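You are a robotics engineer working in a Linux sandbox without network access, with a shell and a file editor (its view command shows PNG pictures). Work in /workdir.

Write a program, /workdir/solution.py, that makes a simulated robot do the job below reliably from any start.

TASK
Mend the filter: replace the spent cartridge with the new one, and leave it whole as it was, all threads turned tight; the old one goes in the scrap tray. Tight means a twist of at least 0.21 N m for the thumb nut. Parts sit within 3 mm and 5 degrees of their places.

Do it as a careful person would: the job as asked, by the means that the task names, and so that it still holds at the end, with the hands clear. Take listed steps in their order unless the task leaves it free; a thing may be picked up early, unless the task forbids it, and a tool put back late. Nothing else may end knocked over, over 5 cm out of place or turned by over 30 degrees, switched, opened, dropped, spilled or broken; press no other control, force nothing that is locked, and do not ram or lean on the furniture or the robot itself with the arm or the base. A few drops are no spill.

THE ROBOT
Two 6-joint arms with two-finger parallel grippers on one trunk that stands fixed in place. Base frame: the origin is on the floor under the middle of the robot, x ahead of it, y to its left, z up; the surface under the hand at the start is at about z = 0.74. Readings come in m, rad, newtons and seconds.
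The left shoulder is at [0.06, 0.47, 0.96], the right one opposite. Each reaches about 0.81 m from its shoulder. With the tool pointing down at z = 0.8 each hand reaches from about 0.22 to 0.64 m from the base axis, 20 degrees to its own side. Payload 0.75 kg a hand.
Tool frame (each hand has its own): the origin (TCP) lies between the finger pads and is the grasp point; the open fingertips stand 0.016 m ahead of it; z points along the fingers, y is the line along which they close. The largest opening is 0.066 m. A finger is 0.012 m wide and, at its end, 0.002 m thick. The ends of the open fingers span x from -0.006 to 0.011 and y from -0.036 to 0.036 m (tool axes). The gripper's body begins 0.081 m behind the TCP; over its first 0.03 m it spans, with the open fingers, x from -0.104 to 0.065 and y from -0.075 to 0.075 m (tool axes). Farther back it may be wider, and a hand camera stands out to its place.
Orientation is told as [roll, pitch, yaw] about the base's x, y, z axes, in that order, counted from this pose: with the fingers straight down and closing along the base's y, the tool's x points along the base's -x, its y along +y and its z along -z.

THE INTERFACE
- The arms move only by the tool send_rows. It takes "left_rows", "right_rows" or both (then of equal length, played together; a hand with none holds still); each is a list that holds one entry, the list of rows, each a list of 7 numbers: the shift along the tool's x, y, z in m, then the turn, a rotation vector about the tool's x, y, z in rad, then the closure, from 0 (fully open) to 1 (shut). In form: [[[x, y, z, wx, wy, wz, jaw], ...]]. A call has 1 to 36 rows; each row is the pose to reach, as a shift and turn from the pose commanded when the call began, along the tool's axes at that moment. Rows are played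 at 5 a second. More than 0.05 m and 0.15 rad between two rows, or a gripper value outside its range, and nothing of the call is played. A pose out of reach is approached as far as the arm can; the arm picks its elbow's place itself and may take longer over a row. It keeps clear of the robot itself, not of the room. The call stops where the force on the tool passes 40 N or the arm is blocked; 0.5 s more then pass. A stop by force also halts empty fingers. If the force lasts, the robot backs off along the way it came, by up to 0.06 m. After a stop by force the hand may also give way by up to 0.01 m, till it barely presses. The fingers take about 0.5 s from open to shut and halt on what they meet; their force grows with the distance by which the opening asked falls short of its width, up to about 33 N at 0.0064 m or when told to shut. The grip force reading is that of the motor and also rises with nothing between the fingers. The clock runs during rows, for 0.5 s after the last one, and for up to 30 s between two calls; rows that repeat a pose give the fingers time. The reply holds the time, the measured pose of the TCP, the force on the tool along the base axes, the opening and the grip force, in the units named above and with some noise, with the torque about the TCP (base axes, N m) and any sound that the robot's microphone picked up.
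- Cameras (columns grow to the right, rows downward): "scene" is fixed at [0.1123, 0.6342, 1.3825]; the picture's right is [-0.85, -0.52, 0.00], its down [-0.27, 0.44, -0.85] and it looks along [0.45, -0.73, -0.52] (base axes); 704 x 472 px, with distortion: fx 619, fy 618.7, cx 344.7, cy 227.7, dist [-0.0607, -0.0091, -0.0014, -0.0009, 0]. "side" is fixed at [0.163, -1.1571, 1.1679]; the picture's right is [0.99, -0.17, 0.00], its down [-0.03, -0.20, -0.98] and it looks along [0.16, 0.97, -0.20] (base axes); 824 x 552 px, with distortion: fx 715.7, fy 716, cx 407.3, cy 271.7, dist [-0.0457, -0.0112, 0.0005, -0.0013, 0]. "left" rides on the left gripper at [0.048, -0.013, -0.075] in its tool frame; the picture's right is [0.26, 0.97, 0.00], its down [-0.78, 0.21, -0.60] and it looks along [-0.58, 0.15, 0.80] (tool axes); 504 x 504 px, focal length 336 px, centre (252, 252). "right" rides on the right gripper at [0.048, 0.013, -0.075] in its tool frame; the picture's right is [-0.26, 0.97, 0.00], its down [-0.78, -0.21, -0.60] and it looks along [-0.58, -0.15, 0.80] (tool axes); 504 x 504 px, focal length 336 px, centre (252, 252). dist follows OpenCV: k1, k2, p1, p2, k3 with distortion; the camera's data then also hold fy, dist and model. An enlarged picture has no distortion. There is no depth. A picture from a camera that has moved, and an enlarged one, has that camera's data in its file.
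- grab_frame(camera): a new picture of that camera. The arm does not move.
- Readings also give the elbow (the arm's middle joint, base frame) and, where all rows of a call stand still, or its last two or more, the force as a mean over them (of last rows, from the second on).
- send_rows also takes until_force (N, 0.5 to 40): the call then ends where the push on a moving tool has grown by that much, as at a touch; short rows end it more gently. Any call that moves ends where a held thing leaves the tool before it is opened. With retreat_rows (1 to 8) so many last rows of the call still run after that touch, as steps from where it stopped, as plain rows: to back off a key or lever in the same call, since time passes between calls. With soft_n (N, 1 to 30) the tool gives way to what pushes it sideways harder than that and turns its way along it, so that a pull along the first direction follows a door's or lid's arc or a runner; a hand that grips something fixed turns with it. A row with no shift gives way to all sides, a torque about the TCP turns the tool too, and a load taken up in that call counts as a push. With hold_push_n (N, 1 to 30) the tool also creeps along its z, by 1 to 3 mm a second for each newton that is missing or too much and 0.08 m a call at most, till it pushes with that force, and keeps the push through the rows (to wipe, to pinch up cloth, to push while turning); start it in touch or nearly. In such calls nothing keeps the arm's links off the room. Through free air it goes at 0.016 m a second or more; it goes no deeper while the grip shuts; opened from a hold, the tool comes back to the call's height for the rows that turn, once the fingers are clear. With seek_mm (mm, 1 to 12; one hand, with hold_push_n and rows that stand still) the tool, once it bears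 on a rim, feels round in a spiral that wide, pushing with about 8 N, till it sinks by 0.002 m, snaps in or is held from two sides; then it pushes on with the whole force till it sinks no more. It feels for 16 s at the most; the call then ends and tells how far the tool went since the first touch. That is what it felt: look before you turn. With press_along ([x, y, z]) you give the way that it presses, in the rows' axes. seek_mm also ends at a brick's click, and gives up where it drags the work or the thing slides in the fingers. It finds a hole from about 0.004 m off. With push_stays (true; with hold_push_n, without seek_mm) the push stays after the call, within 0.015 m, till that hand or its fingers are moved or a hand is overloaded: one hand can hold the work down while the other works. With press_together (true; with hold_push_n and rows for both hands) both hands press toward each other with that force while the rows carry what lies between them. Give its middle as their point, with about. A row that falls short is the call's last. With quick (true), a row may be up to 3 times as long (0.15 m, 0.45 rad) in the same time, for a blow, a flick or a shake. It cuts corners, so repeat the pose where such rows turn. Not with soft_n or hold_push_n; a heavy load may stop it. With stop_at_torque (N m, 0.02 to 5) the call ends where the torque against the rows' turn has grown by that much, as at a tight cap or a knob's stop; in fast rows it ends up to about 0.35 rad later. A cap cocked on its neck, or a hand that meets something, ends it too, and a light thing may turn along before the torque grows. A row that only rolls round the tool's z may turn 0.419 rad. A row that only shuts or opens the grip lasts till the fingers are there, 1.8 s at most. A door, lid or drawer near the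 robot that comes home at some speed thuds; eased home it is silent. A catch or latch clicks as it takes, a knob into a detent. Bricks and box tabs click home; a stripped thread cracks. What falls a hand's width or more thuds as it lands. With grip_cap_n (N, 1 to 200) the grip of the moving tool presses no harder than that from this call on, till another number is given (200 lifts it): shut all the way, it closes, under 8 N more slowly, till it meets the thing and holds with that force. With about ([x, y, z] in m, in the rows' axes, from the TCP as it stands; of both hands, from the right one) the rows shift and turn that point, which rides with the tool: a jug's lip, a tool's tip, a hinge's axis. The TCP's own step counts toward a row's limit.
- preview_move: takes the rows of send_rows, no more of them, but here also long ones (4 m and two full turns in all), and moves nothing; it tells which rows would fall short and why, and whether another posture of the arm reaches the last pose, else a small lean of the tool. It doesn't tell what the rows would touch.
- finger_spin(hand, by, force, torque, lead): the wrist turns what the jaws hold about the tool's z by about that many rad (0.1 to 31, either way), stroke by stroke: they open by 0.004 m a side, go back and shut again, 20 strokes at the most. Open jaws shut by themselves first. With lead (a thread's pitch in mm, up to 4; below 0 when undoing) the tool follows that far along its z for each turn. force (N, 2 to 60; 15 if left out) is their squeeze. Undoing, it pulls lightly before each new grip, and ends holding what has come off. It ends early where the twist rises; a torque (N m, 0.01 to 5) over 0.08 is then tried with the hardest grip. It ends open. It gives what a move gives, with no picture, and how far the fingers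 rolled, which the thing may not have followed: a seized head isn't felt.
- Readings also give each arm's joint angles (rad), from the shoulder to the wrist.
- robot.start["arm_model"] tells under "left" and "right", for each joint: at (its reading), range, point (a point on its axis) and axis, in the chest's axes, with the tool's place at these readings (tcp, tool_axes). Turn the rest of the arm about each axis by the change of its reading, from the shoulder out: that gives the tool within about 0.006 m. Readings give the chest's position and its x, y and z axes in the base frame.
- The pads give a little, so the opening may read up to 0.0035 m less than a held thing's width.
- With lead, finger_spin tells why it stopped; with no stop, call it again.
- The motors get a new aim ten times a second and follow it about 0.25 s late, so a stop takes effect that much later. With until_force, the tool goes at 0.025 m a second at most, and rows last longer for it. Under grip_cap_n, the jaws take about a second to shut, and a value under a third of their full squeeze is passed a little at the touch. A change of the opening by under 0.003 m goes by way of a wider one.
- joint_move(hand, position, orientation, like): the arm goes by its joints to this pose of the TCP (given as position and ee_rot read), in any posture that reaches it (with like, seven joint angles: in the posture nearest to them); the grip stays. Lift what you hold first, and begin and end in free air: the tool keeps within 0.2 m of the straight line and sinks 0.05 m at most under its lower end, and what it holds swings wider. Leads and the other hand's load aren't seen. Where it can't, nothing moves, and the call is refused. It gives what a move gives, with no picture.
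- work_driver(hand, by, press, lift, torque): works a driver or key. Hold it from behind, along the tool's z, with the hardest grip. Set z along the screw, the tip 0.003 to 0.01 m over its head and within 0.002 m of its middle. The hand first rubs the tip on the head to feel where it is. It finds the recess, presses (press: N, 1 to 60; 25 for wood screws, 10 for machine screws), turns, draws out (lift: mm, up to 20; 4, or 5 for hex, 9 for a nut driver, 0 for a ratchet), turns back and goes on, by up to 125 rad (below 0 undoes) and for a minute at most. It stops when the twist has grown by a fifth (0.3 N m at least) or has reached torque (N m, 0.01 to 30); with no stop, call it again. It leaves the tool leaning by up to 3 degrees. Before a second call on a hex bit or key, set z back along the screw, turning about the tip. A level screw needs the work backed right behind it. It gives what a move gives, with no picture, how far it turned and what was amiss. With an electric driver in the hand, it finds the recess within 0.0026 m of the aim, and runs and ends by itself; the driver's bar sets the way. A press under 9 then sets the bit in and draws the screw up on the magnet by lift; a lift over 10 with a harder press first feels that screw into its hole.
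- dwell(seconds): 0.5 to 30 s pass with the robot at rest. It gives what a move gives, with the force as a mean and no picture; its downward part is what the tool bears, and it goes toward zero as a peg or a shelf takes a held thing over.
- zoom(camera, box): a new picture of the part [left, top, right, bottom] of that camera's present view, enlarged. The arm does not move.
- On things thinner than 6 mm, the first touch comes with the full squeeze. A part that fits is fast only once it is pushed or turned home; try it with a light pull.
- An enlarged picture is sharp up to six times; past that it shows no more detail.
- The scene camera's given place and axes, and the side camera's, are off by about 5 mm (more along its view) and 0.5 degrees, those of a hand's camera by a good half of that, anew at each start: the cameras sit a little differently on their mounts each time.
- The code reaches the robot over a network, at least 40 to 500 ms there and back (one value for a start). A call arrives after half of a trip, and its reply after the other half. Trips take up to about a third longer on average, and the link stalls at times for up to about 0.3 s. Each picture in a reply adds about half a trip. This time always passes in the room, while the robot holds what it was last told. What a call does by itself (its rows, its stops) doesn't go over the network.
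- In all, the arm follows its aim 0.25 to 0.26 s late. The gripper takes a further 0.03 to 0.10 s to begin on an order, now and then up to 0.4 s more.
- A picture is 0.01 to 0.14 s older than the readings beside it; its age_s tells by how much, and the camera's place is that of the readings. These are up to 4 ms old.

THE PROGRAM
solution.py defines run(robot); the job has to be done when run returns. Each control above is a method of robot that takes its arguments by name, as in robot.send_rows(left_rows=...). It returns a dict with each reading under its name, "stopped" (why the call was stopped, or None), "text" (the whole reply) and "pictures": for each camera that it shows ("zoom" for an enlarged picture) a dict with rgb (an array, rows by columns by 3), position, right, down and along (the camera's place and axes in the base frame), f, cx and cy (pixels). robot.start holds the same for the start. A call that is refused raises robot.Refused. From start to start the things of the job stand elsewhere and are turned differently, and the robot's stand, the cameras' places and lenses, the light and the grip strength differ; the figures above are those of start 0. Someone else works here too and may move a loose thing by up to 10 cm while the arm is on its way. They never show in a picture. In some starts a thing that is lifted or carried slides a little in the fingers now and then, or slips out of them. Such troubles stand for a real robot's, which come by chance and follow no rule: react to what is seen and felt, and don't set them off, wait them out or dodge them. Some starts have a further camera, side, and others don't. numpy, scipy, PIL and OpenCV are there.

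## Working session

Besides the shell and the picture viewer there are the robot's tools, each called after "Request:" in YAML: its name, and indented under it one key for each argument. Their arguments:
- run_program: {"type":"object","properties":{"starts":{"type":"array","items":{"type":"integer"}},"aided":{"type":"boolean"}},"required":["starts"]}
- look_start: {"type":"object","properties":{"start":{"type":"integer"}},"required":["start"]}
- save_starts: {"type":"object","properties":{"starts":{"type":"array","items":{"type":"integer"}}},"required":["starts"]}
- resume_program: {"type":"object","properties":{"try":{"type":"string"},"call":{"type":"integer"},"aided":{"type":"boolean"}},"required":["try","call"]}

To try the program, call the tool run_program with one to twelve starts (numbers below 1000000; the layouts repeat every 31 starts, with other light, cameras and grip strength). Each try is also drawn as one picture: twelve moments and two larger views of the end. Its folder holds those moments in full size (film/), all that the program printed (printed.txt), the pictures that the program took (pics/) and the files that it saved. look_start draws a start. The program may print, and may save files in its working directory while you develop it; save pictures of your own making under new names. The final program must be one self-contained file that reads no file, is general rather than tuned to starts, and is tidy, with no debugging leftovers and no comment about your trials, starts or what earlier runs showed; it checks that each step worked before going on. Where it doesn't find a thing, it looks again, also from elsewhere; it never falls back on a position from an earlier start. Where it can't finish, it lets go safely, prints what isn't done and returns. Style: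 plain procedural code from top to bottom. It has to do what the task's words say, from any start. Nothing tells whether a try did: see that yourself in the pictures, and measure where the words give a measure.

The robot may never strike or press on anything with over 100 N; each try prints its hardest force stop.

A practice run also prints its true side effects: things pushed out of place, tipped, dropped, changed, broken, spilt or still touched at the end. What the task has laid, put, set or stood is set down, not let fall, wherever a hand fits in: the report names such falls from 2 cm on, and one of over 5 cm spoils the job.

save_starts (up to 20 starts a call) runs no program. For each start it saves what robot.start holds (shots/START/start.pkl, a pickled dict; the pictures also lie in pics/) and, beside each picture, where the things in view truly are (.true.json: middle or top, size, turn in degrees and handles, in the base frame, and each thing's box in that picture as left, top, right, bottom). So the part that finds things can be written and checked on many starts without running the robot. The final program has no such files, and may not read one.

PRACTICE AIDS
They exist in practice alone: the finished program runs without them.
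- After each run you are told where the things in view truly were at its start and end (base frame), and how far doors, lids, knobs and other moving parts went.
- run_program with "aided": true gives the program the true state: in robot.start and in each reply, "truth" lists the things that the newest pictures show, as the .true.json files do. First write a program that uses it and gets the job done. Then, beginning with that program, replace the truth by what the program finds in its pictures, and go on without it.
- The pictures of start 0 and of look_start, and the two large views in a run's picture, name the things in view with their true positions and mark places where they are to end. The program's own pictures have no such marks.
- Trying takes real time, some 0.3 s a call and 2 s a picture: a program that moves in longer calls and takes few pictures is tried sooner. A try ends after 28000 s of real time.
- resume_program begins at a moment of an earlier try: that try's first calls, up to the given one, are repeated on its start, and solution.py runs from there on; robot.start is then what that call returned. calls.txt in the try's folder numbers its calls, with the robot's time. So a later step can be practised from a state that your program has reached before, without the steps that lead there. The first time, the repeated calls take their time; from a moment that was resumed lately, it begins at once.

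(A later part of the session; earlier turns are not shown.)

```bash
cd /workdir; wc -l src/*; cat src/b_arm.py
```

```text
   94 src/a_head.py
  249 src/b_arm.py
  224 src/c_see.py
  195 src/d_shapes.py
  292 src/e_look.py
  284 src/f_hand.py
  197 src/f_plan.py
  238 src/g_job.py
   23 src/y_ck.py
   21 src/z_dbg.py
 1817 total
# ---------------------------------------------------------------- arms

JOINTS = [0, 1, 3, 4, 5, 6]
FRICTION = np.array([3.0, 14.0, 7.0, 3.0, 4.0, 3.0]) * 1e-3    # half the dead band of each joint
GIVE = np.array([0.0, 36.0, 24.0, 15.0, 15.0, 0.0]) * 1e-3      # each joint's sag per metre of lever
OPENING = 0.066
REACH = 0.598       # from shoulder to wrist
STRAIGHT = 0.28     # with less bend in the wrist, rows cannot be followed
SAFE_HEIGHT = TABLE + 0.2


def make_arm(start, hand):
    model, chest = start['arm_model'][hand], np.array(start['chest position'])
    axes = np.array(model['axis'])[JOINTS]
    tool = pose(np.array(model['tcp']) + chest, nearest_rotation(model['tool_axes']))
    return {'at': np.array(model['at'])[JOINTS], 'points': np.array(model['point'])[JOINTS] + chest,
            'axes': axes / np.linalg.norm(axes, axis=1, keepdims=True), 'spin': np.sign(axes[5] @ tool[:3, 2]),
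            'tool': tool, 'command': tool,
            'error': np.zeros(9), 'mount': np.eye(4), 'jaw': 0.0, 'holds': None, 'astray': True}


def forward(arm, q):
    """The tool's pose and the Jacobian at joint angles q."""
    T, axes, points = np.eye(4), [], []
    for axis, point, angle in zip(arm['axes'], arm['points'], q - arm['at']):
        axes.append(T[:3, :3] @ axis)
        points.append(apply(T, point))
        R = cv2.Rodrigues(axis * angle)[0]
        T = T @ pose(point - R @ point, R)
    T = T @ arm['tool']
    return T, np.vstack([np.cross(axes, T[:3, 3] - np.array(points)).T, np.array(axes).T])


def miss(goal, T):
    return np.r_[goal[:3, 3] - T[:3, 3], turn_vector(goal[:3, :3] @ T[:3, :3].T)]


def backward(arm, goal, q):
    """Joint angles near q for a pose; the forearm is kept from rolling where the wrist is straight."""
    weight = np.r_[1, 1, 1, 0.1, 0.1, 0.1]
    q = q.copy()
    for _ in range(40):
        T, J = forward(arm, q)
        J = J * weight[:, None]
        keep = np.diag([0, 0, 0, 1e-3 * np.exp(-(q[4] / STRAIGHT) ** 2), 0, 0])
        step = np.linalg.solve(J.T @ J + keep + 1e-6 * np.eye(6),
                               J.T @ (miss(goal, T) * weight) - keep @ q)
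        q += step * min(1.0, 0.3 / (np.abs(step).max() + 1e-12))
        q[2] = max(q[2], 0.25)
        if np.abs(step).max() < 1e-5:
            break
    return q


def true_pose(arm, q=None, error=None):
    q = arm['q'] if q is None else q
    error = arm['error'] if error is None else error
    return shifted(forward(arm, q + error[:6])[0], error[6:])


def joints_for(arm, goal, q):
    offsets, shift = arm['error'][:6], arm['error'][6:]
    return backward(arm, shifted(goal, -shift), q + offsets) - offsets


def note(S, reply):
    """Keeps the readings of a reply; the joint angles are sharpened with the finer tool pose."""
    for hand in HANDS:
        arm = S[hand]
        q = np.array(reply[hand + '_joint angles'])[JOINTS]
        read = pose(reply[hand + '_position'],
                    Rotation.from_euler('xyz', reply[hand + '_ee_rot']).as_matrix() @ DOWN)
        T, J = forward(arm, q)
        weight = np.r_[4, 4, 4, 1, 1, 1]
        J = J * weight[:, None]
        arm['q'] = q + np.linalg.solve(J.T @ J + np.eye(6), J.T @ (miss(read, T) * weight))
        arm['read'] = read
        arm['width'], arm['squeeze'] = reply[hand + '_gripper_width'], reply[hand + '_finger_force']
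        arm['wrench'] = np.r_[reply.get(hand + '_mean force', reply[hand + '_force']),
                              reply[hand + '_torque']]
        if arm['holds']:
            S['at'][arm['holds']] = true_pose(arm) @ arm['grip']
    S['reply'] = reply  #D
    return reply


def sag(arm, q):
    return -GIVE * forward(arm, q)[1][2]


def heading(arm, position):
    away = position[..., :2] - arm['points'][1, :2]
    return np.arctan2(away[..., 1], away[..., 0])


def tool_pose(arm, position, tilt):
    """The tool at a position, pointing down and leaning away from its shoulder by tilt."""
    return pose(position, turn(UP * heading(arm, position)) @ turn([0, -tilt, 0]) @ DOWN)


def to_wrist(arm, T):
    """The way from the shoulder to the wrist with the tool at T."""
    return T[:3, 3] - 0.2 * T[:3, 2] - arm['error'][6:] - arm['points'][1]


def stretch(arm, T):
    """How far the wrist is from the shoulder; a low wrist counts as farther, for the shoulder's end stop."""
    way = to_wrist(arm, T)
    return np.linalg.norm(way) + 0.3 * max(0.01 - way[2], 0)


def wrist_bend(arm, T):
    """The angle between the forearm and the tool at T."""
    x, y, z = way = to_wrist(arm, T)
    dip = np.arccos(min(np.linalg.norm(way) / 0.606, 1)) - np.arctan2(z, np.hypot(x, y))
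    forearm = (turn(UP * np.arctan2(y, x)) @ turn([0, dip, 0]))[:, 0]
    return np.arccos(np.clip(forearm @ T[:3, 2], -1, 1))


def least_tilt(arm, position):
    """The least tilt with which the arm reaches a position with some ease."""
    return next((tilt for tilt in np.arange(0, 1.3, 0.01)
                 if stretch(arm, tool_pose(arm, position, tilt)) < REACH - 0.012), 1.3)


def within_reach(arm, T, pivot):
    """The pose T, leant about a pivot by as little as brings it within reach."""
    sideways = turn(UP * heading(arm, T[:3, 3]))[:, 1]
    for extra in np.arange(0, 1.0, 0.004):
        leant = pose(pivot, turn(-extra * sideways)) @ pose(-pivot) @ T
        if stretch(arm, leant) < REACH:
            break
    return leant


def swing(S, hand, aim):
    """Goes to a posture by the joints. After that the commanded pose is known."""
    arm = S[hand]
    T = forward(arm, aim)[0]
    angles = Rotation.from_matrix(T[:3, :3] @ DOWN).as_euler('xyz')
    reply = note(S, S['robot'].joint_move(hand=hand, position=T[:3, 3].tolist(), orientation=angles.tolist(),
                                          like=np.insert(aim, 2, 0.0).tolist()))
    arm.update(command=T, aim=aim, astray=bool(reply['stopped']))
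    print('  swing', np.round(aim, 2), np.round(arm['q'] - aim, 2), reply['stopped'], reply['time'])  #D
    if reply['stopped']:
        raise Mishap(reply['stopped'])


def send(S, hand, rows, **options):
    """Sends rows and keeps track of the commanded pose. Returns the reason for a stop, or None."""
    arm = S[hand]
    reply = note(S, S['robot'].send_rows(**{hand + '_rows': [np.array(rows).tolist()]}, **options))
    stopped = reply['stopped'] or ('a pose was out of reach' if 'out of reach' in reply['text'] else None)
    if stopped:
        print('STOP', reply['text'].splitlines()[-3:], reply['time'])  #D
        arm.update(command=forward(arm, arm['q'] - sag(arm, arm['q']))[0], astray=True)
    else:
        arm['command'] = arm['command'] @ nudge(np.array(rows[-1][:6]))
    arm['aim'] = backward(arm, arm['command'], arm['q'])
    LOG.append(dict(kind='move', hand=hand, q=arm['q'], aim=arm['aim'], w=arm['wrench'], t=reply['time'], stopped=stopped, squeeze=arm['squeeze'], holds=arm['holds'], tcp=true_pose(arm), call=S['robot'].calls, width=arm['width'], text=reply['text'] if stopped or 'heard' in reply else ''))  #D
    if 'heard' in reply: print('SOUND', reply['heard'], reply['time'])  #D
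    return stopped


def play(S, hand, aims):
    """Sends the rows that lead through some postures."""
    arm = S[hand]
    poses, last = [], arm['command']
    for q in aims:
        step = between(last, forward(arm, q)[0])
        count = int(max(np.linalg.norm(step[:3]) / 0.047, np.linalg.norm(step[3:]) / 0.14)) + 1
        poses += [last @ nudge(step * k / count) for k in range(1, count + 1)]
        last = poses[-1]
    for first in range(0, len(poses), 36):
        stopped = send(S, hand, [[*between(arm['command'], T), arm['jaw']] for T in poses[first:first + 36]])
        if stopped:
            raise Mishap(stopped)


def follow(S, hand, path):
    """Takes the joints along a path, leading each by its friction, and leaves them at rest."""
    arm = S[hand]
    path = np.array([arm['q']] + path)
    leads = np.clip(np.diff(path, axis=0) / 4e-4, -1, 1) * FRICTION
    aims = [q - sag(arm, q) + lead for q, lead in zip(path, [leads[0], *leads])]
    aims += [aims[-1], aims[-1], aims[-1] - leads[-1]]
    for straight, part in groupby(aims, lambda q: abs(q[4]) < STRAIGHT):
        if straight:
            for q in reversed(list(part)[::-3]):
                try:
                    swing(S, hand, q)
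                except S['robot'].Refused:
                    play(S, hand, [q])
        else:
            play(S, hand, part)


def move(S, hand, *goals, pace=0.03):
    """Moves the true tool in straight lines through the goals, by at most pace a row."""
    arm = S[hand]
    T, q, path = true_pose(arm), arm['q'], []
    for goal in goals:
        step = between(T, goal)
        count = int(max(np.linalg.norm(step[:3]) / pace, np.linalg.norm(step[3:]) / 0.11)) + 1
        for k in range(1, count + 1):
            waypoint = T @ nudge(step * k / count)
            q = joints_for(arm, within_reach(arm, waypoint, waypoint[:3, 3]), q)
            path.append(q)
        T = goal
    follow(S, hand, path)


def settle(S, hand, goal, within=0.0015, tries=3):
    """Repeats a move until the readings agree with the goal; its height may be twice as far off."""
    for _ in range(tries):
        if np.linalg.norm((goal - true_pose(S[hand]))[:3, 3] * [1, 1, 0.5]) < within:
            break
        move(S, hand, goal, pace=0.012)


def travel(S, hand, goal):
    """Takes a hand to a pose by a way that leads over everything on the table."""
    arm = S[hand]
    here = true_pose(arm)
    height = SAFE_HEIGHT + (SHAPES[arm['holds']]['pad'] if arm['holds'] else 0)
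    ways = [at_height(T, height) for T in (here, goal) if T[2, 3] < height]
    if arm['astray'] or abs(arm['aim'][5]) > 1.0:
        move(S, hand, at_height(here, max(here[2, 3], height)))
        above = arm['read'][:3, 3] + 0.02 * UP
        swing(S, hand, backward(arm, tool_pose(arm, above, least_tilt(arm, above) + 0.1), arm['q']))
        ways = [at_height(goal, max(goal[2, 3], height))]
    elif gap(here[:3, 3], goal[:3, 3]) < 0.03 and np.linalg.norm(between(here, goal)[3:]) < 0.5:
        ways = []
    move(S, hand, *ways, goal)


def set_jaw(S, hand, opening):
    S[hand]['jaw'] = 1 - opening / OPENING
    send(S, hand, [[0, 0, 0, 0, 0, 0, S[hand]['jaw']]] * 3)


def roll_to(S, hand, angle, step=0.41, **options):
    """Rolls the wrist to an angle; greater is clockwise from behind. Returns the reason for a stop."""
    arm = S[hand]
    way = angle - arm['spin'] * arm['aim'][5]
    angles = np.linspace(0, way, int(abs(way) / step) + 2)[1:]
    return send(S, hand, [[0, 0, 0, 0, 0, a, arm['jaw']] for a in angles], **options)
```

```bash
cd /workdir; cat src/f_plan.py src/f_hand.py
```

```text
# ---------------------------------------------------------------- choosing grips and places
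#
# A grip's tilt is the angle between the fingers and the part's axis. Its roll is the angle
# by which the hand is turned about the vertical from the direction of its arm.

PAD_AHEAD = 0.007       # from the TCP to the middle of the pads
CARRY = 0.170           # height of a carried part's foot over the table
MOST_ROLL = 2.85
NO_ROOM = 6             # hindrance from which on a hand would run into something
TRUNK_FRONT = 0.15      # a hand near the table has to stay ahead of this


def gape(name):
    """How far the fingers are opened to take a part."""
    return min(OPENING, 2 * SHAPES[name]['radius'] + 0.02)


def hand_points(opening):
    """Points on the outside of the open hand and in the way of its closing fingers, in the tool's frame."""
    x, y, z = np.linspace(-0.104, 0.068, 14), np.linspace(-0.075, 0.075, 13), np.linspace(-0.19, -0.078, 8)
    body = [np.stack(np.meshgrid(*face), -1).reshape(-1, 3) for face in ((x, y, z[-1:]), (x[[0, -1]], y, z))]
    tip = np.array([[-0.004, 0.033, 0.008], [0.009, 0.04, 0.008]])
    root = np.array([[-0.026, 0.075, -0.05], [0.024, 0.062, -0.05]])
    finger = np.vstack([tip + share * (root - tip) for share in np.linspace(0, 1, 7)])
    finger = np.vstack([finger, [0.002, 0.02, 0.008], [0.002, 0.027, 0.008]]) - [0, (OPENING - opening) / 2, 0]
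    return np.vstack([*body, finger, finger * [1, -1, 1]])


HAND_POINTS = {name: hand_points(gape(name)) for name in SEAT}


def reliefs(S, *ignored):
    """How high things reach over each cell, but for the ignored parts: exactly, and widened in two steps."""
    # What stands on ground that never was bare is taken to be low, but behind the filter to rise steeply.
    depth = GRID[..., 0]
    front = np.maximum.accumulate(np.where(S['bare'], depth, S['at']['base'][0, 3] + BEHIND))
    heights = np.where(S['bare'], 0, np.clip(2.5 * (depth - front), 0.028, 0.26))
    heights[depth < TRUNK_FRONT] = 0.21
    for other in ('tray', 'base'):
        for *reach, height in SHAPES[other]['slabs']:
            heights[(np.abs(apply(inverse(S['at'][other]), GRID)[..., :2]) < reach).all(2)] = height
    for other in set(S['at']) - set(ignored):
        T = S['at'][other]
        for radius, low, high in SHAPES[other]['solids']:
            for point in apply(T, column(low, high)):
                top = point[2] + radius * np.sin(lean(T)) - TABLE
                heights = np.maximum(heights, top * (distances(point) < max(radius, 0.008)))
    return [TABLE + cv2.dilate(heights, np.ones((size, size), np.uint8)) for size in (1, 3, 5)]


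def hindrance(arm, name, T, heights):
    """How badly the hand, opened for a part, fits in at a pose and reaches there; 0 means with ease."""
    points = apply(T, HAND_POINTS[name])
    cells = np.clip(np.rint((points - GRID[0, 0])[:, :2] / GRID_STEP).astype(int), 0, np.array(GRID.shape[:2]) - 1)
    inside = [0.008 + np.max(level[cells[:, 0], cells[:, 1]] - points[:, 2]) for level in heights]
    wrist = stretch(arm, T)
    return (np.clip(inside, 0, [0.05, 0.02, 0.02]) @ [200, 50, 20] + 100 * max(wrist - REACH, 0.16 - wrist, 0)
            + 10 * max(STRAIGHT + 0.1 - wrist_bend(arm, T), 0))


def grasp_pose(arm, name, T, tilt, roll=0.0):
    """The tool's pose round a part at T. A part that is not on end decides the roll itself."""
    pad = apply(T, UP * SHAPES[name]['pad'])
    pad[2] = max(pad[2], TABLE + 0.012)
    if np.sin(lean(T)) > 0.15:
        roll += np.angle(complex(*T[:2, 2]) * np.exp(-1j * (heading(arm, pad) + roll)))
    facing = turn(UP * (heading(arm, pad) + np.clip(roll, -MOST_ROLL, MOST_ROLL)))
    slant = np.clip(tilt - lean(T), *SHAPES[name]['tilts'])
    return pose(pad, facing @ turn([0, -slant, 0]) @ DOWN) @ pose([0, 0, -PAD_AHEAD])


def approach(arm, name, T, tilt, roll=0.0, away=0.0):
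    """The grasp pose as far as the arm reaches it, drawn back and up by away."""
    tool = grasp_pose(arm, name, T, tilt, roll)
    return shifted(within_reach(arm, tool, apply(tool, UP * PAD_AHEAD)) @ pose([0, 0, -away]), UP * away)


def grip_tilt(arm):
    return (np.arctan2(arm['grip'][2, 0], -arm['grip'][2, 2]) + 1) % (2 * np.pi) - 1


def release_lean(name, tilt):
    """How a part in a grip is set down: upright or nearly if the hand can lean so far, else on its side."""
    excess = tilt - SHAPES[name]['tilts'][1]
    return max(excess, 0.0 if excess < 0.25 else np.pi / 2)


def holding(arm, place):
    """The tool's pose that has the held part rest on a place, as far as the arm reaches."""
    T = resting(arm['holds'], place, arm['lean']) @ inverse(arm['grip'])
    for _ in range(2):
        yaw = heading(arm, T[:3, 3]) + arm['roll'] - np.arctan2(-T[0, 1], T[1, 1])
        T = pose(place, turn(UP * yaw)) @ pose(-place) @ T
    return within_reach(arm, T, place)


def own_hand(S, name):
    """The hand that is nearer to where a part belongs."""
    place = S['at']['tray' if name == 'spent' else 'base'][:3, 3]
    return min(HANDS, key=lambda hand: gap(S[hand]['points'][1], place))


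def working_tilt(S, hand, name):
    """The tilt that a hand needs to carry a part over the rod, or a loose spent cartridge over the tray."""
    place = S['at']['tray' if name == 'spent' and name not in S['mounted'] else 'base'][:3, 3]
    top = place + UP * (CARRY + SHAPES[name]['pad'] + PAD_AHEAD)
    return 0.0 if name == 'nut' else max(least_tilt(S[hand], top), 0.15)


def suits(S, hand, name, tilt):
    """Whether a part in such a grip can go straight to where it belongs."""
    if name in ('nut', 'spent'):
        return hand == own_hand(S, name) and (name == 'spent' or abs(tilt) < 0.12)
    return -0.12 < tilt - working_tilt(S, hand, name) < 0.35


def best_grip(S, name, *ignored):
    """The cheapest way to take a loose part: its cost, the hand, the part's pose, the tilt and the roll."""
    postures = [S['at'][name]]
    if name in ('new', 'spent') and lean(postures[0]) > 0.5:
        postures.append(postures[0] @ pose(UP * SHAPES[name]['height'], turn([np.pi, 0, 0])))
    heights, choices = reliefs(S, name, *ignored), []
    for hand, T in product(HANDS, postures):
        arm, wanted, slants = S[hand], working_tilt(S, hand, name), np.arange(*SHAPES[name]['tilts'], 0.15)
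        if np.sin(lean(T)) > 0.15:
            rolls = [np.angle(complex(*T[:2, 2]) * np.exp(-1j * heading(arm, T[:3, 3])))]
        else:
            slants, rolls = [wanted, *slants], np.linspace(-MOST_ROLL, MOST_ROLL, 19)
        for tilt in lean(T) + np.array(slants):
            release = release_lean(name, tilt)
            cost = (wanted + abs(tilt - release - wanted) + 0.1 * gap(arm['points'][1], T[:3, 3])
                    + 1.5 * (not suits(S, hand, name, tilt)) + 1.5 * release * (name != 'spent'))
            for roll in rolls:
                trouble = hindrance(arm, name, grasp_pose(arm, name, T, tilt, roll), heights)
                total = cost + 0.25 * abs(roll) + trouble + 100 * (trouble > NO_ROOM)
                choices.append((total, hand, T, tilt, roll))
    return min(choices, key=lambda choice: choice[0])


def choose_grip(S, name):
    """The hand, tilt and roll with which a part is held, or else is best taken."""
    for hand in HANDS:
        if S[hand]['holds'] == name:
            return hand, grip_tilt(S[hand]), 0.0
    if name in S['mounted']:
        return own_hand(S, name), working_tilt(S, own_hand(S, name), name), 0.0
    cost, hand, S['at'][name], tilt, roll = best_grip(S, name)
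    print('grip', name, hand, 'cost %.2f tilt %.2f roll %.2f lean %.2f' % (cost, tilt, roll, lean(S['at'][name])), mm(middle(name, S['at'][name]) - S['at']['base'][:3, 3]))  #D
    if cost > 100:
        raise Unfinished('no hand can get at the %s' % NAMES[name])
    return hand, tilt, roll


def side_step(S, name):
    """How far beside a lying part the hand comes down, so that a finger parts it from what it lies against."""
    T = S['at'][name]
    across, pad = np.cross(UP, T[:3, 2]), apply(T, UP * SHAPES[name]['pad'])
    near = GRID[(reliefs(S, name)[0] > TABLE + 0.015) & (distances(pad) < 0.05)]
    side = np.sign(np.sum((pad - near) @ across)) * (name != 'nut' and lean(T) > 1)
    return side * across * (OPENING / 2 - SHAPES[name]['radius'] + 0.002)


def free_spot(S, hand):
    """A bare place for the held part, not behind the filter, with room to set it down and to take it again.

    It also sets the roll with which the hand goes there.
    """
    arm, foot = S[hand], S['at']['base'][:3, 3]
    name, lying = arm['holds'], arm['lean'] > 1
    taker = own_hand(S, name) if name in ('nut', 'spent') else hand
    heights = reliefs(S, name)
    clear = (S['clear'] & (heights[0] == TABLE)).astype(np.uint8)
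    room = depth_in(cv2.morphologyEx(clear, cv2.MORPH_CLOSE, np.ones((3, 3), np.uint8)))
    span, depth = distances(arm['points'][1]), GRID[..., 0]
    margins = [room - 0.05 - 0.2 * lying * SHAPES[name]['height'], span - 0.28, 3 * (0.57 - span),
               foot[0] + 0.015 - depth]
    margins += [distances(middle(other, T)) - (0.07 if 'nut' in (name, other) else 0.12)
                for other, T in S['at'].items() if other != name and other not in S['mounted']]
    score = (np.minimum(np.min(margins, 0), 0.015) + 0.05 * (depth - distances(foot)))[::2, ::2].ravel()
    places, best = GRID[::2, ::2].reshape(-1, 3), (-0.11, None, 0.0)
    order = [k for k in np.argsort(-score) if room[::2, ::2].flat[k] >= 0.03]
    for roll, k in product((0.0, 0.8, -0.8, 1.6, -1.6), order):
        if score[k] - 0.02 * abs(roll) > best[0]:
            T = resting(name, places[k], np.pi / 2 * lying, heading(arm, places[k]) + roll)
            again = grasp_pose(S[taker], name, T, 0.0 if lying else working_tilt(S, taker, name))
            trouble = hindrance(arm, name, holding(dict(arm, roll=roll), places[k]), heights)
            merit = score[k] - 0.02 * abs(roll) - 0.015 * (trouble + hindrance(S[taker], name, again, heights) / 2)
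            if trouble < NO_ROOM and merit > best[0]:
                best = (merit, k, roll)
                S['trouble'] = trouble  #D
    if best[1] is None:
        raise Unfinished('there is no free place on the table')
    arm['roll'] = best[2]
    print('spot', name, mm(places[best[1]] - foot), 'margins', mm([m[::2, ::2].ravel()[best[1]] for m in margins]), 'merit %.3f roll %.1f trouble %.2f' % (best[0], best[2], S['trouble'])); LOG.append(dict(kind='bare', hand=hand, bare=S['clear'].copy(), all=S['bare'].copy(), spot=places[best[1]], things={k: v.copy() for k, v in S['at'].items()}))  #D
    return places[best[1]]


# ---------------------------------------------------------------- handling

# For each part the heights of its foot at which it has to slip over something on its way down.
LEDGES = {'new': (ROD_TIP, 0.040), 'bell': (0.124, 0.054, 0.038), 'nut': (ROD_TIP,)}


def has_hold(arm, name):
    return arm['squeeze'] > 4 and -0.006 < arm['width'] - 2 * SHAPES[name]['radius'] < 0.001


def take_hold(S, hand, name, T):
    """Notes that the shut fingers hold the part at T, which they have centred and squared between them."""
    arm, tool = S[hand], true_pose(S[hand])
    across, pad = tool[:3, 1], apply(T, UP * SHAPES[name]['pad'])
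    axes = nearest_rotation([np.cross(across, T[:3, 2]), across, np.cross(np.cross(across, T[:3, 2]), across)])
    foot = pad - across * (across @ (pad - tool[:3, 3])) - axes[:, 2] * SHAPES[name]['pad']
    S['at'][name] = pose(foot, axes)
    arm['grip'], arm['holds'] = inverse(tool) @ S['at'][name], name
    arm['lean'], arm['roll'] = release_lean(name, grip_tilt(arm)), 0.0
    S['mounted'].pop(name, None)


def check_grip(S, hand):
    """Makes sure that the part is still held, and measures how it now sits in the fingers."""
    arm = S[hand]
    name = arm['holds']
    if not has_hold(arm, name):
        raise Mishap('the %s has left the fingers' % NAMES[name])
    picture, held, best = photo(S, hand), S['at'][name], 0.36
    spread = pivoted([0.002, 0.0007, 0.003], [0.015, 0.04], SHAPES[name]['pad'])
    for slide, widen in ((0, 1), (0, 3), (0.09, 2.5), (0.18, 2.5), (-0.09, 2.5)):
        guess = held @ pose(-UP * slide * SHAPES[name]['height'])
        T, match, _ = fit(picture, guess, shape_seen(picture, name, guess), spread * widen, tries=2)
        merit = match - 0.04 * (widen > 1)
        if merit > best:
            arm['grip'], S['at'][name], best = inverse(true_pose(arm)) @ T, T, merit
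            picture['best'] = picture.get('marks', [])[-1:]  #D
    picture['marks'] = picture.get('best', [])  #D
    print('  grip', name, mm(between(held, S['at'][name]))[:5], 'match %.2f' % best, 'w %.4f' % arm['width'], 'tilt %.2f' % grip_tilt(arm))  #D
    show(S, picture, 'grip'); tell(S, name)  #D
    return picture


def come_near(S, hand, name, tilt, roll):
    """Takes the open hand by way of a view of the filter to a close view of a part."""
    arm, T = S[hand], S['at'][name]
    sight(S, hand, max(tilt, 0.0))
    if abs(roll) > 1.0:
        travel(S, hand, tool_pose(arm, np.r_[T[:2, 3], SAFE_HEIGHT + 0.04], 0.0))
    travel(S, hand, approach(arm, name, T, tilt, roll, 0.03))


def close_in(S, hand, name, tilt, roll):
    """Brings the open fingers from a close view round a part, looking at each stage."""
    arm, step = S[hand], side_step(S, name)
    print('  step', mm(step))  #D
    set_jaw(S, hand, gape(name))
    for doubt, away in [(0.008, 0.03), (0.004, 0.0)] + [(0.002, 0.0)] * (not step.any()):
        picture = photo(S, hand)
        seen, _ = measure(S, picture, name, S['at'][name], doubt)
        show(S, picture, name)  #D
        if seen is None:
            S['lost'] = name
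            raise Mishap('the %s is not where it was' % NAMES[name])
        S['at'][name] = seen
        settle(S, hand, approach(arm, name, shifted(seen, step), tilt, roll, away), 0.002 + 0.04 * away, 2)


def shut_on(S, hand, name):
    """Shuts the fingers as far as a firm hold of the part needs."""
    set_jaw(S, hand, SHAPES[name]['shut'])
    if not has_hold(S[hand], name):
        S['lost'] = name
        raise Mishap('the fingers missed the %s' % NAMES[name])


def lift(S, hand):
    """Lifts the held part straight up to the height at which it is carried, and unrolls the wrist."""
    arm = S[hand]
    T, pad = S['at'][arm['holds']], SHAPES[arm['holds']]['pad']
    rise = UP * (TABLE + CARRY + pad - apply(T, UP * pad)[2])
    move(S, hand, within_reach(arm, shifted(true_pose(arm), rise), T[:3, 3] + rise), pace=0.015)
    if abs(arm['aim'][5]) > 1.0:
        roll_to(S, hand, 0.0)
    check_grip(S, hand)


def pick(S, hand, name, tilt, roll):
    """Takes a part from the table, or off the rod."""
    if name == 'nut' and name in S['mounted']:
        unscrew(S, hand)
    else:
        come_near(S, hand, name, tilt, roll)
        close_in(S, hand, name, tilt, roll)
        shut_on(S, hand, name)
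        take_hold(S, hand, name, S['at'][name])
        tell(S, name)  #D
    lift(S, hand)


def carry(S, hand, place):
    """Carries the lifted part to above a place. Returns the picture taken there."""
    move(S, hand, holding(S[hand], np.r_[place[:2], TABLE + CARRY]), pace=0.02)
    return check_grip(S, hand)


def let_go(S, hand):
    """Opens the fingers and draws them off the part. Returns where its foot then is."""
    arm = S[hand]
    name, standing = arm['holds'], arm['lean'] < 1
    arm['holds'], S['lost'] = None, name
    set_jaw(S, hand, gape(name))
    move(S, hand, shifted(true_pose(arm) @ pose([0, 0, -0.025]), UP * 0.03), pace=0.015)
    set_jaw(S, hand, OPENING)
    picture = photo(S, hand)
    expected = pose(S['at'][name][:3, 3]) if standing else S['at'][name]
    seen, _ = measure(S, picture, name, expected, 0.004 if standing else 0.008)
    show(S, picture, 'left ' + name); tell(S, name)  #D
    if seen is None:
        raise Mishap('the %s is not as it was put' % NAMES[name])
    S['lost'], S['at'][name] = None, seen
    return seen[:3, 3]


def set_down(S, hand, place, colour):
    """Sets the held part on a place, if the ground there still has its colour."""
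    arm = S[hand]
    name = arm['holds']
    if not ground_is(mask_load(S, hand, carry(S, hand, place)), place, colour, 0.04):
        raise Mishap('the place for the %s has changed' % NAMES[name])
    move(S, hand, holding(arm, place + UP * 0.028), pace=0.02)
    check_grip(S, hand)
    move(S, hand, holding(arm, place - UP * 0.002), pace=0.006)
    print('  down', mm(S['at'][name][:3, 3] - place), 'low %.4f' % (lowest(name, S['at'][name]) - place[2]), np.round(arm['wrench'], 2))  #D
    if lowest(name, S['at'][name]) - place[2] > 0.012:
        raise Mishap('the %s has come down on something' % NAMES[name])
    let_go(S, hand)


def lower_past(S, hand, ledge):
    """Lowers the held part along the rod from just over a ledge to well below it.

    Where it comes down on the ledge instead, it is lifted and tried a little to the side.
    """
    arm, axis = S[hand], S['at']['base'][:3, 3]
    name = arm['holds']
    for aside in [np.zeros(3)] * 2 + list(ring(0.0018, 0.0, 5)) + list(ring(0.0034, 0.0, 8)):
        move(S, hand, holding(arm, axis + aside + UP * (ledge + 0.007)), pace=0.012)
        check_grip(S, hand)
        settle(S, hand, holding(arm, axis + aside + UP * (ledge + 0.007)))
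        move(S, hand, holding(arm, axis + aside + UP * (ledge - 0.012)), pace=0.004)
        print('  past', name, ledge, mm(S['at'][name][:3, 3] - axis), np.round(arm['wrench'], 2)); tell(S, name)  #D
        if S['at'][name][2, 3] - TABLE < ledge - 0.005:
            return
    raise Mishap('the %s does not go on' % NAMES[name])


def put_on(S, hand):
    """Takes the held part down the rod as far as it goes."""
    carry(S, hand, S['at']['base'][:3, 3])
    for ledge in LEDGES[S[hand]['holds']]:
        lower_past(S, hand, ledge)


def mount(S, name, height):
    S['mounted'][name] = height
    S['at'][name] = shifted(S['at']['base'], UP * height)


def seat(S, hand):
    """Presses the held part home, lets go and makes sure that it sits at its height."""
    arm, axis = S[hand], S['at']['base'][:3, 3]
    name = arm['holds']
    move(S, hand, holding(arm, axis + UP * (SEAT[name] - 0.008)), pace=0.004)
    print('  seat', name, mm(S['at'][name][:3, 3] - axis), np.round(arm['wrench'], 2))  #D
    move(S, hand, holding(arm, axis + UP * SEAT[name]), pace=0.004)
    foot = let_go(S, hand)
    print('  seated', name, mm(foot - axis))  #D
    if foot[2] - TABLE - SEAT[name] > 0.005:
        S['lost'] = name
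        raise Mishap('the %s is not home' % NAMES[name])
    mount(S, name, SEAT[name])


# ---------------------------------------------------------------- the thumb nut

STROKE = 2.75           # the wrist rolls from this angle on one side to the same on the other
THREAD_TOP = 0.1415     # height of the nut's foot where it leaves the thread
LOWEST_GRIP = 0.138     # a lower nut is gripped as if its foot were here, to keep the fingertips off the bell
RISE = 0.00125 * STROKE / np.pi     # of the nut in one stroke
TIGHT = 0.21


def turning_pose(S, hand, height):
    """The tool's pose round the nut with its foot at a height, the wrist's axis along the rod."""
    return approach(S[hand], 'nut', shifted(S['at']['base'], UP * (height + 0.002)), 0.0)


def reach_for_nut(S, hand):
    """Sets the open fingers round the nut on the rod."""
    travel(S, hand, turning_pose(S, hand, SEAT['nut'] + 0.035))
    for height in (SEAT['nut'] + 0.035, LOWEST_GRIP):
        settle(S, hand, turning_pose(S, hand, height), 0.002)
        locate_hand(S, hand, photo(S, hand))


def regrip(S, hand, angle):
    """Opens, rolls the wrist to an angle, centres the fingers on the nut and shuts."""
    set_jaw(S, hand, 0.046)
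    roll_to(S, hand, angle)
    goal = turning_pose(S, hand, np.clip(S['nut height'], LOWEST_GRIP, THREAD_TOP))
    settle(S, hand, goal @ nudge(between(goal, true_pose(S[hand])) * [0, 0, 0, 0, 0, 1]), 0.0017)
    shut_on(S, hand, 'nut')


def comes_off(S, hand):
    """Pulls lightly at the nut. If it follows, it is lifted clear of the rod."""
    arm = S[hand]
    start = true_pose(arm)
    move(S, hand, shifted(start, UP * 0.015), pace=0.004)
    print('  pull', mm(true_pose(arm)[:3, 3] - start[:3, 3]), np.round(arm['wrench'], 2)); tell(S, 'nut')  #D
    rise = true_pose(arm)[2, 3] - start[2, 3]
    if rise < 0.003:
        move(S, hand, start, pace=0.004)
        return False
    take_hold(S, hand, 'nut', shifted(S['at']['base'], UP * (THREAD_TOP + rise)))
    move(S, hand, shifted(start, UP * 0.028), pace=0.006)
    return True


def unscrew(S, hand):
    """Undoes the nut and lifts it off the rod."""
    reach_for_nut(S, hand)
    shut_on(S, hand, 'nut')
    for _ in range(14):
        if S['nut height'] >= THREAD_TOP and comes_off(S, hand):
            return
        regrip(S, hand, STROKE)
        stopped = roll_to(S, hand, -STROKE)
        S['nut height'] += RISE
        print('  undo', mm(true_pose(S[hand])[:3, 3] - S['at']['base'][:3, 3]), 'w %.4f' % S[hand]['width'], S[hand]['squeeze'], np.round(S[hand]['wrench'], 2)); tell(S, 'nut')  #D
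        if stopped:
            raise Mishap(stopped)
    raise Unfinished('the thumb nut does not come off')


def twist(arm):
    """The torque with which the wrist turns clockwise."""
    return -arm['wrench'][3:] @ arm['read'][:3, 2]


def tighten(S, hand, friction):
    """Grips anew and turns the nut on in small steps. Returns the greatest twist, less the wrist's friction."""
    arm, greatest = S[hand], 0.0
    regrip(S, hand, 0.0)
    for _ in range(32):
        send(S, hand, [[0, 0, 0, 0, 0, 0.045, arm['jaw']]] * 3)
        print('  tight q7 %.3f' % arm['q'][5], 'w %.4f' % arm['width'], 'twist %.3f' % twist(arm)); tell(S, 'nut')  #D
        greatest = max(greatest, twist(arm) - friction)
        if greatest > TIGHT + 0.13:
            break
    return greatest


def screw(S, hand):
    """Runs the nut in the fingers down the thread and tightens it. Returns the twist that it then stands."""
    arm, running = S[hand], []
    for _ in range(14):
        stopped = roll_to(S, hand, STROKE, 0.2, stop_at_torque=0.12)
        print('  on', mm(true_pose(arm)[:3, 3] - S['at']['base'][:3, 3]), 'q7 %.2f' % arm['q'][5], 'w %.4f' % arm['width'], 'twist %.3f' % twist(arm), np.round(arm['wrench'], 2)); tell(S, 'nut')  #D
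        S['nut height'] = max(S['nut height'] - RISE, SEAT['nut'])
        if not has_hold(arm, 'nut'):
            raise Mishap('the thumb nut has left the fingers')
        if stopped or twist(arm) > 0.17:
            reached = tighten(S, hand, np.clip(np.median(running or [0.05]), 0.03, 0.1))
            if reached > TIGHT + 0.04:
                return reached
        else:
            running.append(twist(arm))
        regrip(S, hand, -STROKE)
        move(S, hand, shifted(true_pose(arm), -UP * 0.002), pace=0.004)
    raise Mishap('the thumb nut does not turn tight')
```

```bash
cd /workdir; cat src/g_job.py src/a_head.py
```

```text
# ---------------------------------------------------------------- the job

def take_turn(S, hand):
    """Gets the other hand out of the way."""
    if S['working'] == OTHER[hand]:
        park(S, OTHER[hand])
    S['working'] = hand


def look_round(S):
    """Finds the filter, corrects both arms' errors by it, and finds the tray and the new cartridge."""
    for hand in HANDS:
        swing(S, hand, backward(S[hand], outlook(S[hand], 0.5), S[hand]['q']))
        calibrate_mount(S, hand)
    find_filter(S)
    first, pictures = own_hand(S, 'nut'), []
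    for hand in (OTHER[first], first):
        take_turn(S, hand)
        sight(S, hand, 0.05, FIRST_DOUBT)
        calibrate_mount(S, hand)
        locate_hand(S, hand, photo(S, hand))
        print(mm(S[hand]['error']))  #D
        pictures += survey(S, hand)
    for name in ('tray', 'new'):
        if not spot_thing(S, pictures, name):
            find(S, first, name)
    print({k: mm(T[:3, 3]) for k, T in S['at'].items()})  #D


def put_aside(S, name):
    """Takes a part from where it is and sets it on a free place of the table."""
    hand, tilt, roll = choose_grip(S, name)
    take_turn(S, hand)
    pictures = survey(S, hand)
    if name != 'new' and 'new' not in S['mounted']:
        spot_thing(S, pictures, 'new')
    if not S[hand]['holds']:
        if name not in S['mounted']:
            S['clear'] |= S['bare'] & (distances(middle(name, S['at'][name])) < 0.08)
        pick(S, hand, name, tilt, roll)
    set_down(S, hand, free_spot(S, hand), 'table')
    if name == 'nut' and S[hand]['lean'] > 0:
        examine_nut(S)


def fetch(S, name):
    """Gets a part into a grip that suits its task, if need be by setting it down between. Returns the hand."""
    for _ in range(6):
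        hand, tilt, roll = choose_grip(S, name)
        take_turn(S, hand)
        if not suits(S, hand, name, tilt):
            put_aside(S, name)
        elif not S[hand]['holds']:
            pick(S, hand, name, tilt, roll)
        else:
            return hand
    raise Unfinished('the %s cannot be gripped the right way' % NAMES[name])


def make_room(S, name):
    """Sets aside any other part that is in a hand, or that keeps the hands from this one."""
    held = {S[hand]['holds'] for hand in HANDS}
    loose = set(SEAT) - set(S['mounted']) - held
    for other in sorted(held - {name, None}):
        put_aside(S, other)
    for other in sorted(loose - {name, 'spent'}):
        if name in loose and best_grip(S, name)[0] > max(6, best_grip(S, name, other)[0] + 3):
            put_aside(S, other)


def in_tray(S, name):
    """Whether a part rests with both its ends over the tray."""
    ends = apply(inverse(S['at']['tray']) @ S['at'][name], column(0, SHAPES[name]['height']))
    print('  tray', mm(ends[[0, -1]]))  #D
    return (np.abs(ends[:, :2]) < SHAPES['tray']['slabs'][0][:2]).all() and ends[:, 2].min() < 0.04


def scrap(S, name):
    """Sets a part in the middle of the tray; one that has to lie is laid along it."""
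    hand = own_hand(S, name)
    take_turn(S, hand)
    for _ in range(3):
        find(S, hand, 'tray')
        if not S[hand]['holds'] and in_tray(S, name):
            return
        arm, tray = S[fetch(S, name)], S['at']['tray']
        if arm['lean'] > 1:
            arm['roll'] = np.arctan(np.tan(yaw_of(tray) - heading(arm, tray[:3, 3])))
        set_down(S, hand, tray[:3, 3] + UP * 0.004, 'ruddy')
    raise Unfinished('the %s does not stay in the tray' % NAMES[name])


def fit_part(S, name):
    hand = fetch(S, name)
    put_on(S, hand)
    seat(S, hand)


def fit_nut(S, name):
    hand, base = own_hand(S, name), S['at']['base']
    if name in S['mounted']:
        take_turn(S, hand)
        reach_for_nut(S, hand)
        shut_on(S, hand, name)
    else:
        put_on(S, fetch(S, name))
        mark(S, 'nut_on')  #D
        S['nut height'] = THREAD_TOP
    S[hand]['holds'], S['lost'] = None, name
    reached = screw(S, hand)
    take_hold(S, hand, name, shifted(base, UP * SEAT[name]))
    foot = let_go(S, hand)
    print('  seated nut', mm(foot - base[:3, 3]))  #D
    mount(S, name, SEAT[name])
    if foot[2] - TABLE - SEAT[name] > 0.005:
        S['nut height'] = THREAD_TOP
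        unscrew(S, hand)
        raise Mishap('the thumb nut jammed above the bell')
    print('The thumb nut was tightened with %.2f N m.' % reached)


def examine_nut(S):
    """Looks from close by which way up the nut rests on the table."""
    hand, tilt, roll = choose_grip(S, 'nut')
    take_turn(S, hand)
    come_near(S, hand, 'nut', tilt, roll)
    picture = photo(S, hand)
    T, _ = nut_posture(S, picture, np.r_[middle('nut', S['at']['nut'])[:2], TABLE])
    show(S, picture, 'examine')  #D
    if T is None:
        S['lost'] = 'nut'
        raise Mishap('the thumb nut is not where it was')
    S['at']['nut'] = T
    tell(S, 'nut')  #D


def look_on_filter(S, hand, name):
    """Tells whether a lost part sits on the filter, and notes it there."""
    axis = S['at']['base'][:3, 3]
    S['mounted'].pop(name, None)
    sight(S, hand, 0.15)
    picture = photo(S, hand)
    if name == 'nut':
        top = UP * (SEAT[name] + 0.004)
        places = candidates(picture, [(colour, points + top) for colour, points in SHAPES[name]['patches']],
                            distances(axis) < 0.035, 1)
        print('  on top', places)  #D
        finds = [nut_posture(S, picture, place + top, (0.0, 0.35, 0.65, np.pi / 2, np.pi))
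                 for place, score in places if score > 0.8]
    else:
        heights = [SEAT[name] + 0.003] + [z for z in LEDGES.get(name, ()) if z < 0.1]
        finds = [measure(S, picture, name, pose(axis + UP * z), 0.003) for z in heights]
    seen, _ = max(finds, key=lambda found: found[1], default=(None, 0.0))
    show(S, picture, 'on rod?')  #D
    if seen is None or name != 'nut' and gap(seen[:3, 3], axis) > 0.012:
        return False
    S['at'][name] = seen
    tell(S, name)  #D
    if lean(seen) < 0.15 and gap(seen[:3, 3], axis) < 0.012:
        mount(S, name, max(seen[2, 3] - TABLE, SEAT[name]))
    return True


def recover(S):
    """After a mishap: gets the working hand into free air and looks for a part that is lost."""
    hand = S['working']
    arm = S[hand]
    show(S, photo(S, hand), 'mishap'); print('   truth', [(t['name'], t.get('centre'), t.get('tilt')) for t in S['reply'].get('truth', []) if t['name'] in NAMES.values()])  #D
    if arm['holds'] and has_hold(arm, arm['holds']):
        lift(S, hand)
        if arm['astray']:
            travel(S, hand, shifted(true_pose(arm), UP * 0.03))
        return
    S['lost'], arm['holds'] = arm['holds'] or S['lost'], None
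    set_jaw(S, hand, OPENING)
    if S['lost'] and not look_on_filter(S, hand, S['lost']):
        find(S, hand, S['lost'])
        if S['lost'] == 'nut':
            examine_nut(S)
    S['lost'] = None


def attempt(S, step, *names):
    """Carries out a step, and after a mishap takes it up again from the state that it finds."""
    for tries in range(8):
        try:
            if tries:
                recover(S)
            for name in names:
                make_room(S, name)
            return step(S, *names)
        except (Mishap, S['robot'].Refused) as mishap:
            print('Trying again:', mishap)
    raise Unfinished('it kept going wrong')


def clear_hands(S):
    """Stands a part that is still held on the table, and draws both hands back."""
    for hand in sorted(HANDS, key=lambda h: h != S['working']):
        try:
            if S[hand]['holds']:
                attempt(S, put_aside, S[hand]['holds'])
            set_jaw(S, hand, OPENING)
            park(S, hand)
        except (Mishap, Unfinished, S['robot'].Refused) as trouble:
            print('The %s hand could not be cleared: %s.' % (hand, trouble))


STEPS = [('find the things', look_round), ('take the thumb nut off', put_aside, 'nut'),
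         ('take the bell off', put_aside, 'bell'), ('put the spent cartridge in the scrap tray', scrap, 'spent'),
         ('fit the new cartridge', fit_part, 'new'), ('put the bell on', fit_part, 'bell'),
         ('screw the thumb nut tight', fit_nut, 'nut')]


def run(robot):
    robot = Counter(robot)  #D
    S = {'robot': robot,
         'left': make_arm(robot.start, 'left'),
         'right': make_arm(robot.start, 'right'),
         'gains': {camera: colour_gains(picture) for camera, picture in robot.start['pictures'].items()},
         'at': {},                          # the pose of each thing found
         'mounted': {name: SEAT[name] for name in ('spent', 'bell', 'nut')},    # heights on the filter
         'nut height': SEAT['nut'],         # on its thread, reckoned from the turns
         'clear': False, 'bare': False,     # cells of the table that are free now, and that ever were
         'working': 'left', 'lost': None}
    note(S, robot.start)
    for number, (_, *step) in enumerate(STEPS):
        try:
            attempt(S, *step)
            mark(S, 'step%d' % number)  #D
        except Unfinished as trouble:
            print('Stopped: %s. Not done: %s.' % (trouble, ', '.join(words for words, *_ in STEPS[number:])))
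            break
    clear_hands(S)
run_ = run  #D
def run(robot):  #D
    try: run_(robot)  #D
    finally: pickle.dump(LOG, open('log.pkl', 'wb'))  #D
"""Replace the cartridge of the water filter.

The nut and the bell are taken off and stood on the table, the spent cartridge is set in the
scrap tray, and the new cartridge, the bell and the nut go on in that order. The arms' readings
are corrected by fitting the outline of the filter in the hand cameras, which also show how a
part sits in the fingers. Lengths are in metres, angles in radians.
"""
from itertools import groupby, product

import cv2
import numpy as np
from scipy.spatial.transform import Rotation
import pickle  #D

HANDS = ('left', 'right')
OTHER = {'left': 'right', 'right': 'left'}
TABLE = 0.74
UP = np.array([0.0, 0.0, 1.0])
DOWN = np.diag([-1.0, 1.0, -1.0])
NAMES = {'base': 'filter', 'nut': 'thumb nut', 'bell': 'filter bell', 'spent': 'spent cartridge',
         'new': 'new cartridge', 'tray': 'scrap tray'}


class Unfinished(Exception):
    """The job cannot be carried further."""


class Mishap(Exception):
    """A step went wrong in a way that another try may mend."""


# ---------------------------------------------------------------- poses

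def turn(vector):
    return Rotation.from_rotvec(vector).as_matrix()


def turn_vector(matrix):
    return Rotation.from_matrix(matrix).as_rotvec()


def pose(position, rotation=np.eye(3)):
    T = np.eye(4)
    T[:3, :3], T[:3, 3] = rotation, position
    return T


def inverse(T):
    return pose(-T[:3, :3].T @ T[:3, 3], T[:3, :3].T)


def apply(T, points):
    return points @ T[:3, :3].T + T[:3, 3]


def nudge(x):
    return pose(x[:3], turn(x[3:]))


def between(A, B):
    """The shift and turn that lead from pose A to pose B, in A's axes."""
    D = inverse(A) @ B
    return np.r_[D[:3, 3], turn_vector(D[:3, :3])]


def shifted(T, shift):
    return pose(T[:3, 3] + shift, T[:3, :3])


def at_height(T, z):
    return shifted(T, UP * (z - T[2, 3]))


def lean(T):
    return np.arccos(np.clip(T[2, 2], -1, 1))


def yaw_of(T):
    return np.arctan2(T[1, 0], T[0, 0])


def upright(T):
    return pose(T[:3, 3], turn(UP * yaw_of(T)))


def gap(a, b):
    return np.hypot(a[0] - b[0], a[1] - b[1])


def nearest_rotation(columns):
    U, _, V = np.linalg.svd(np.array(columns).T)
    return U @ V
```

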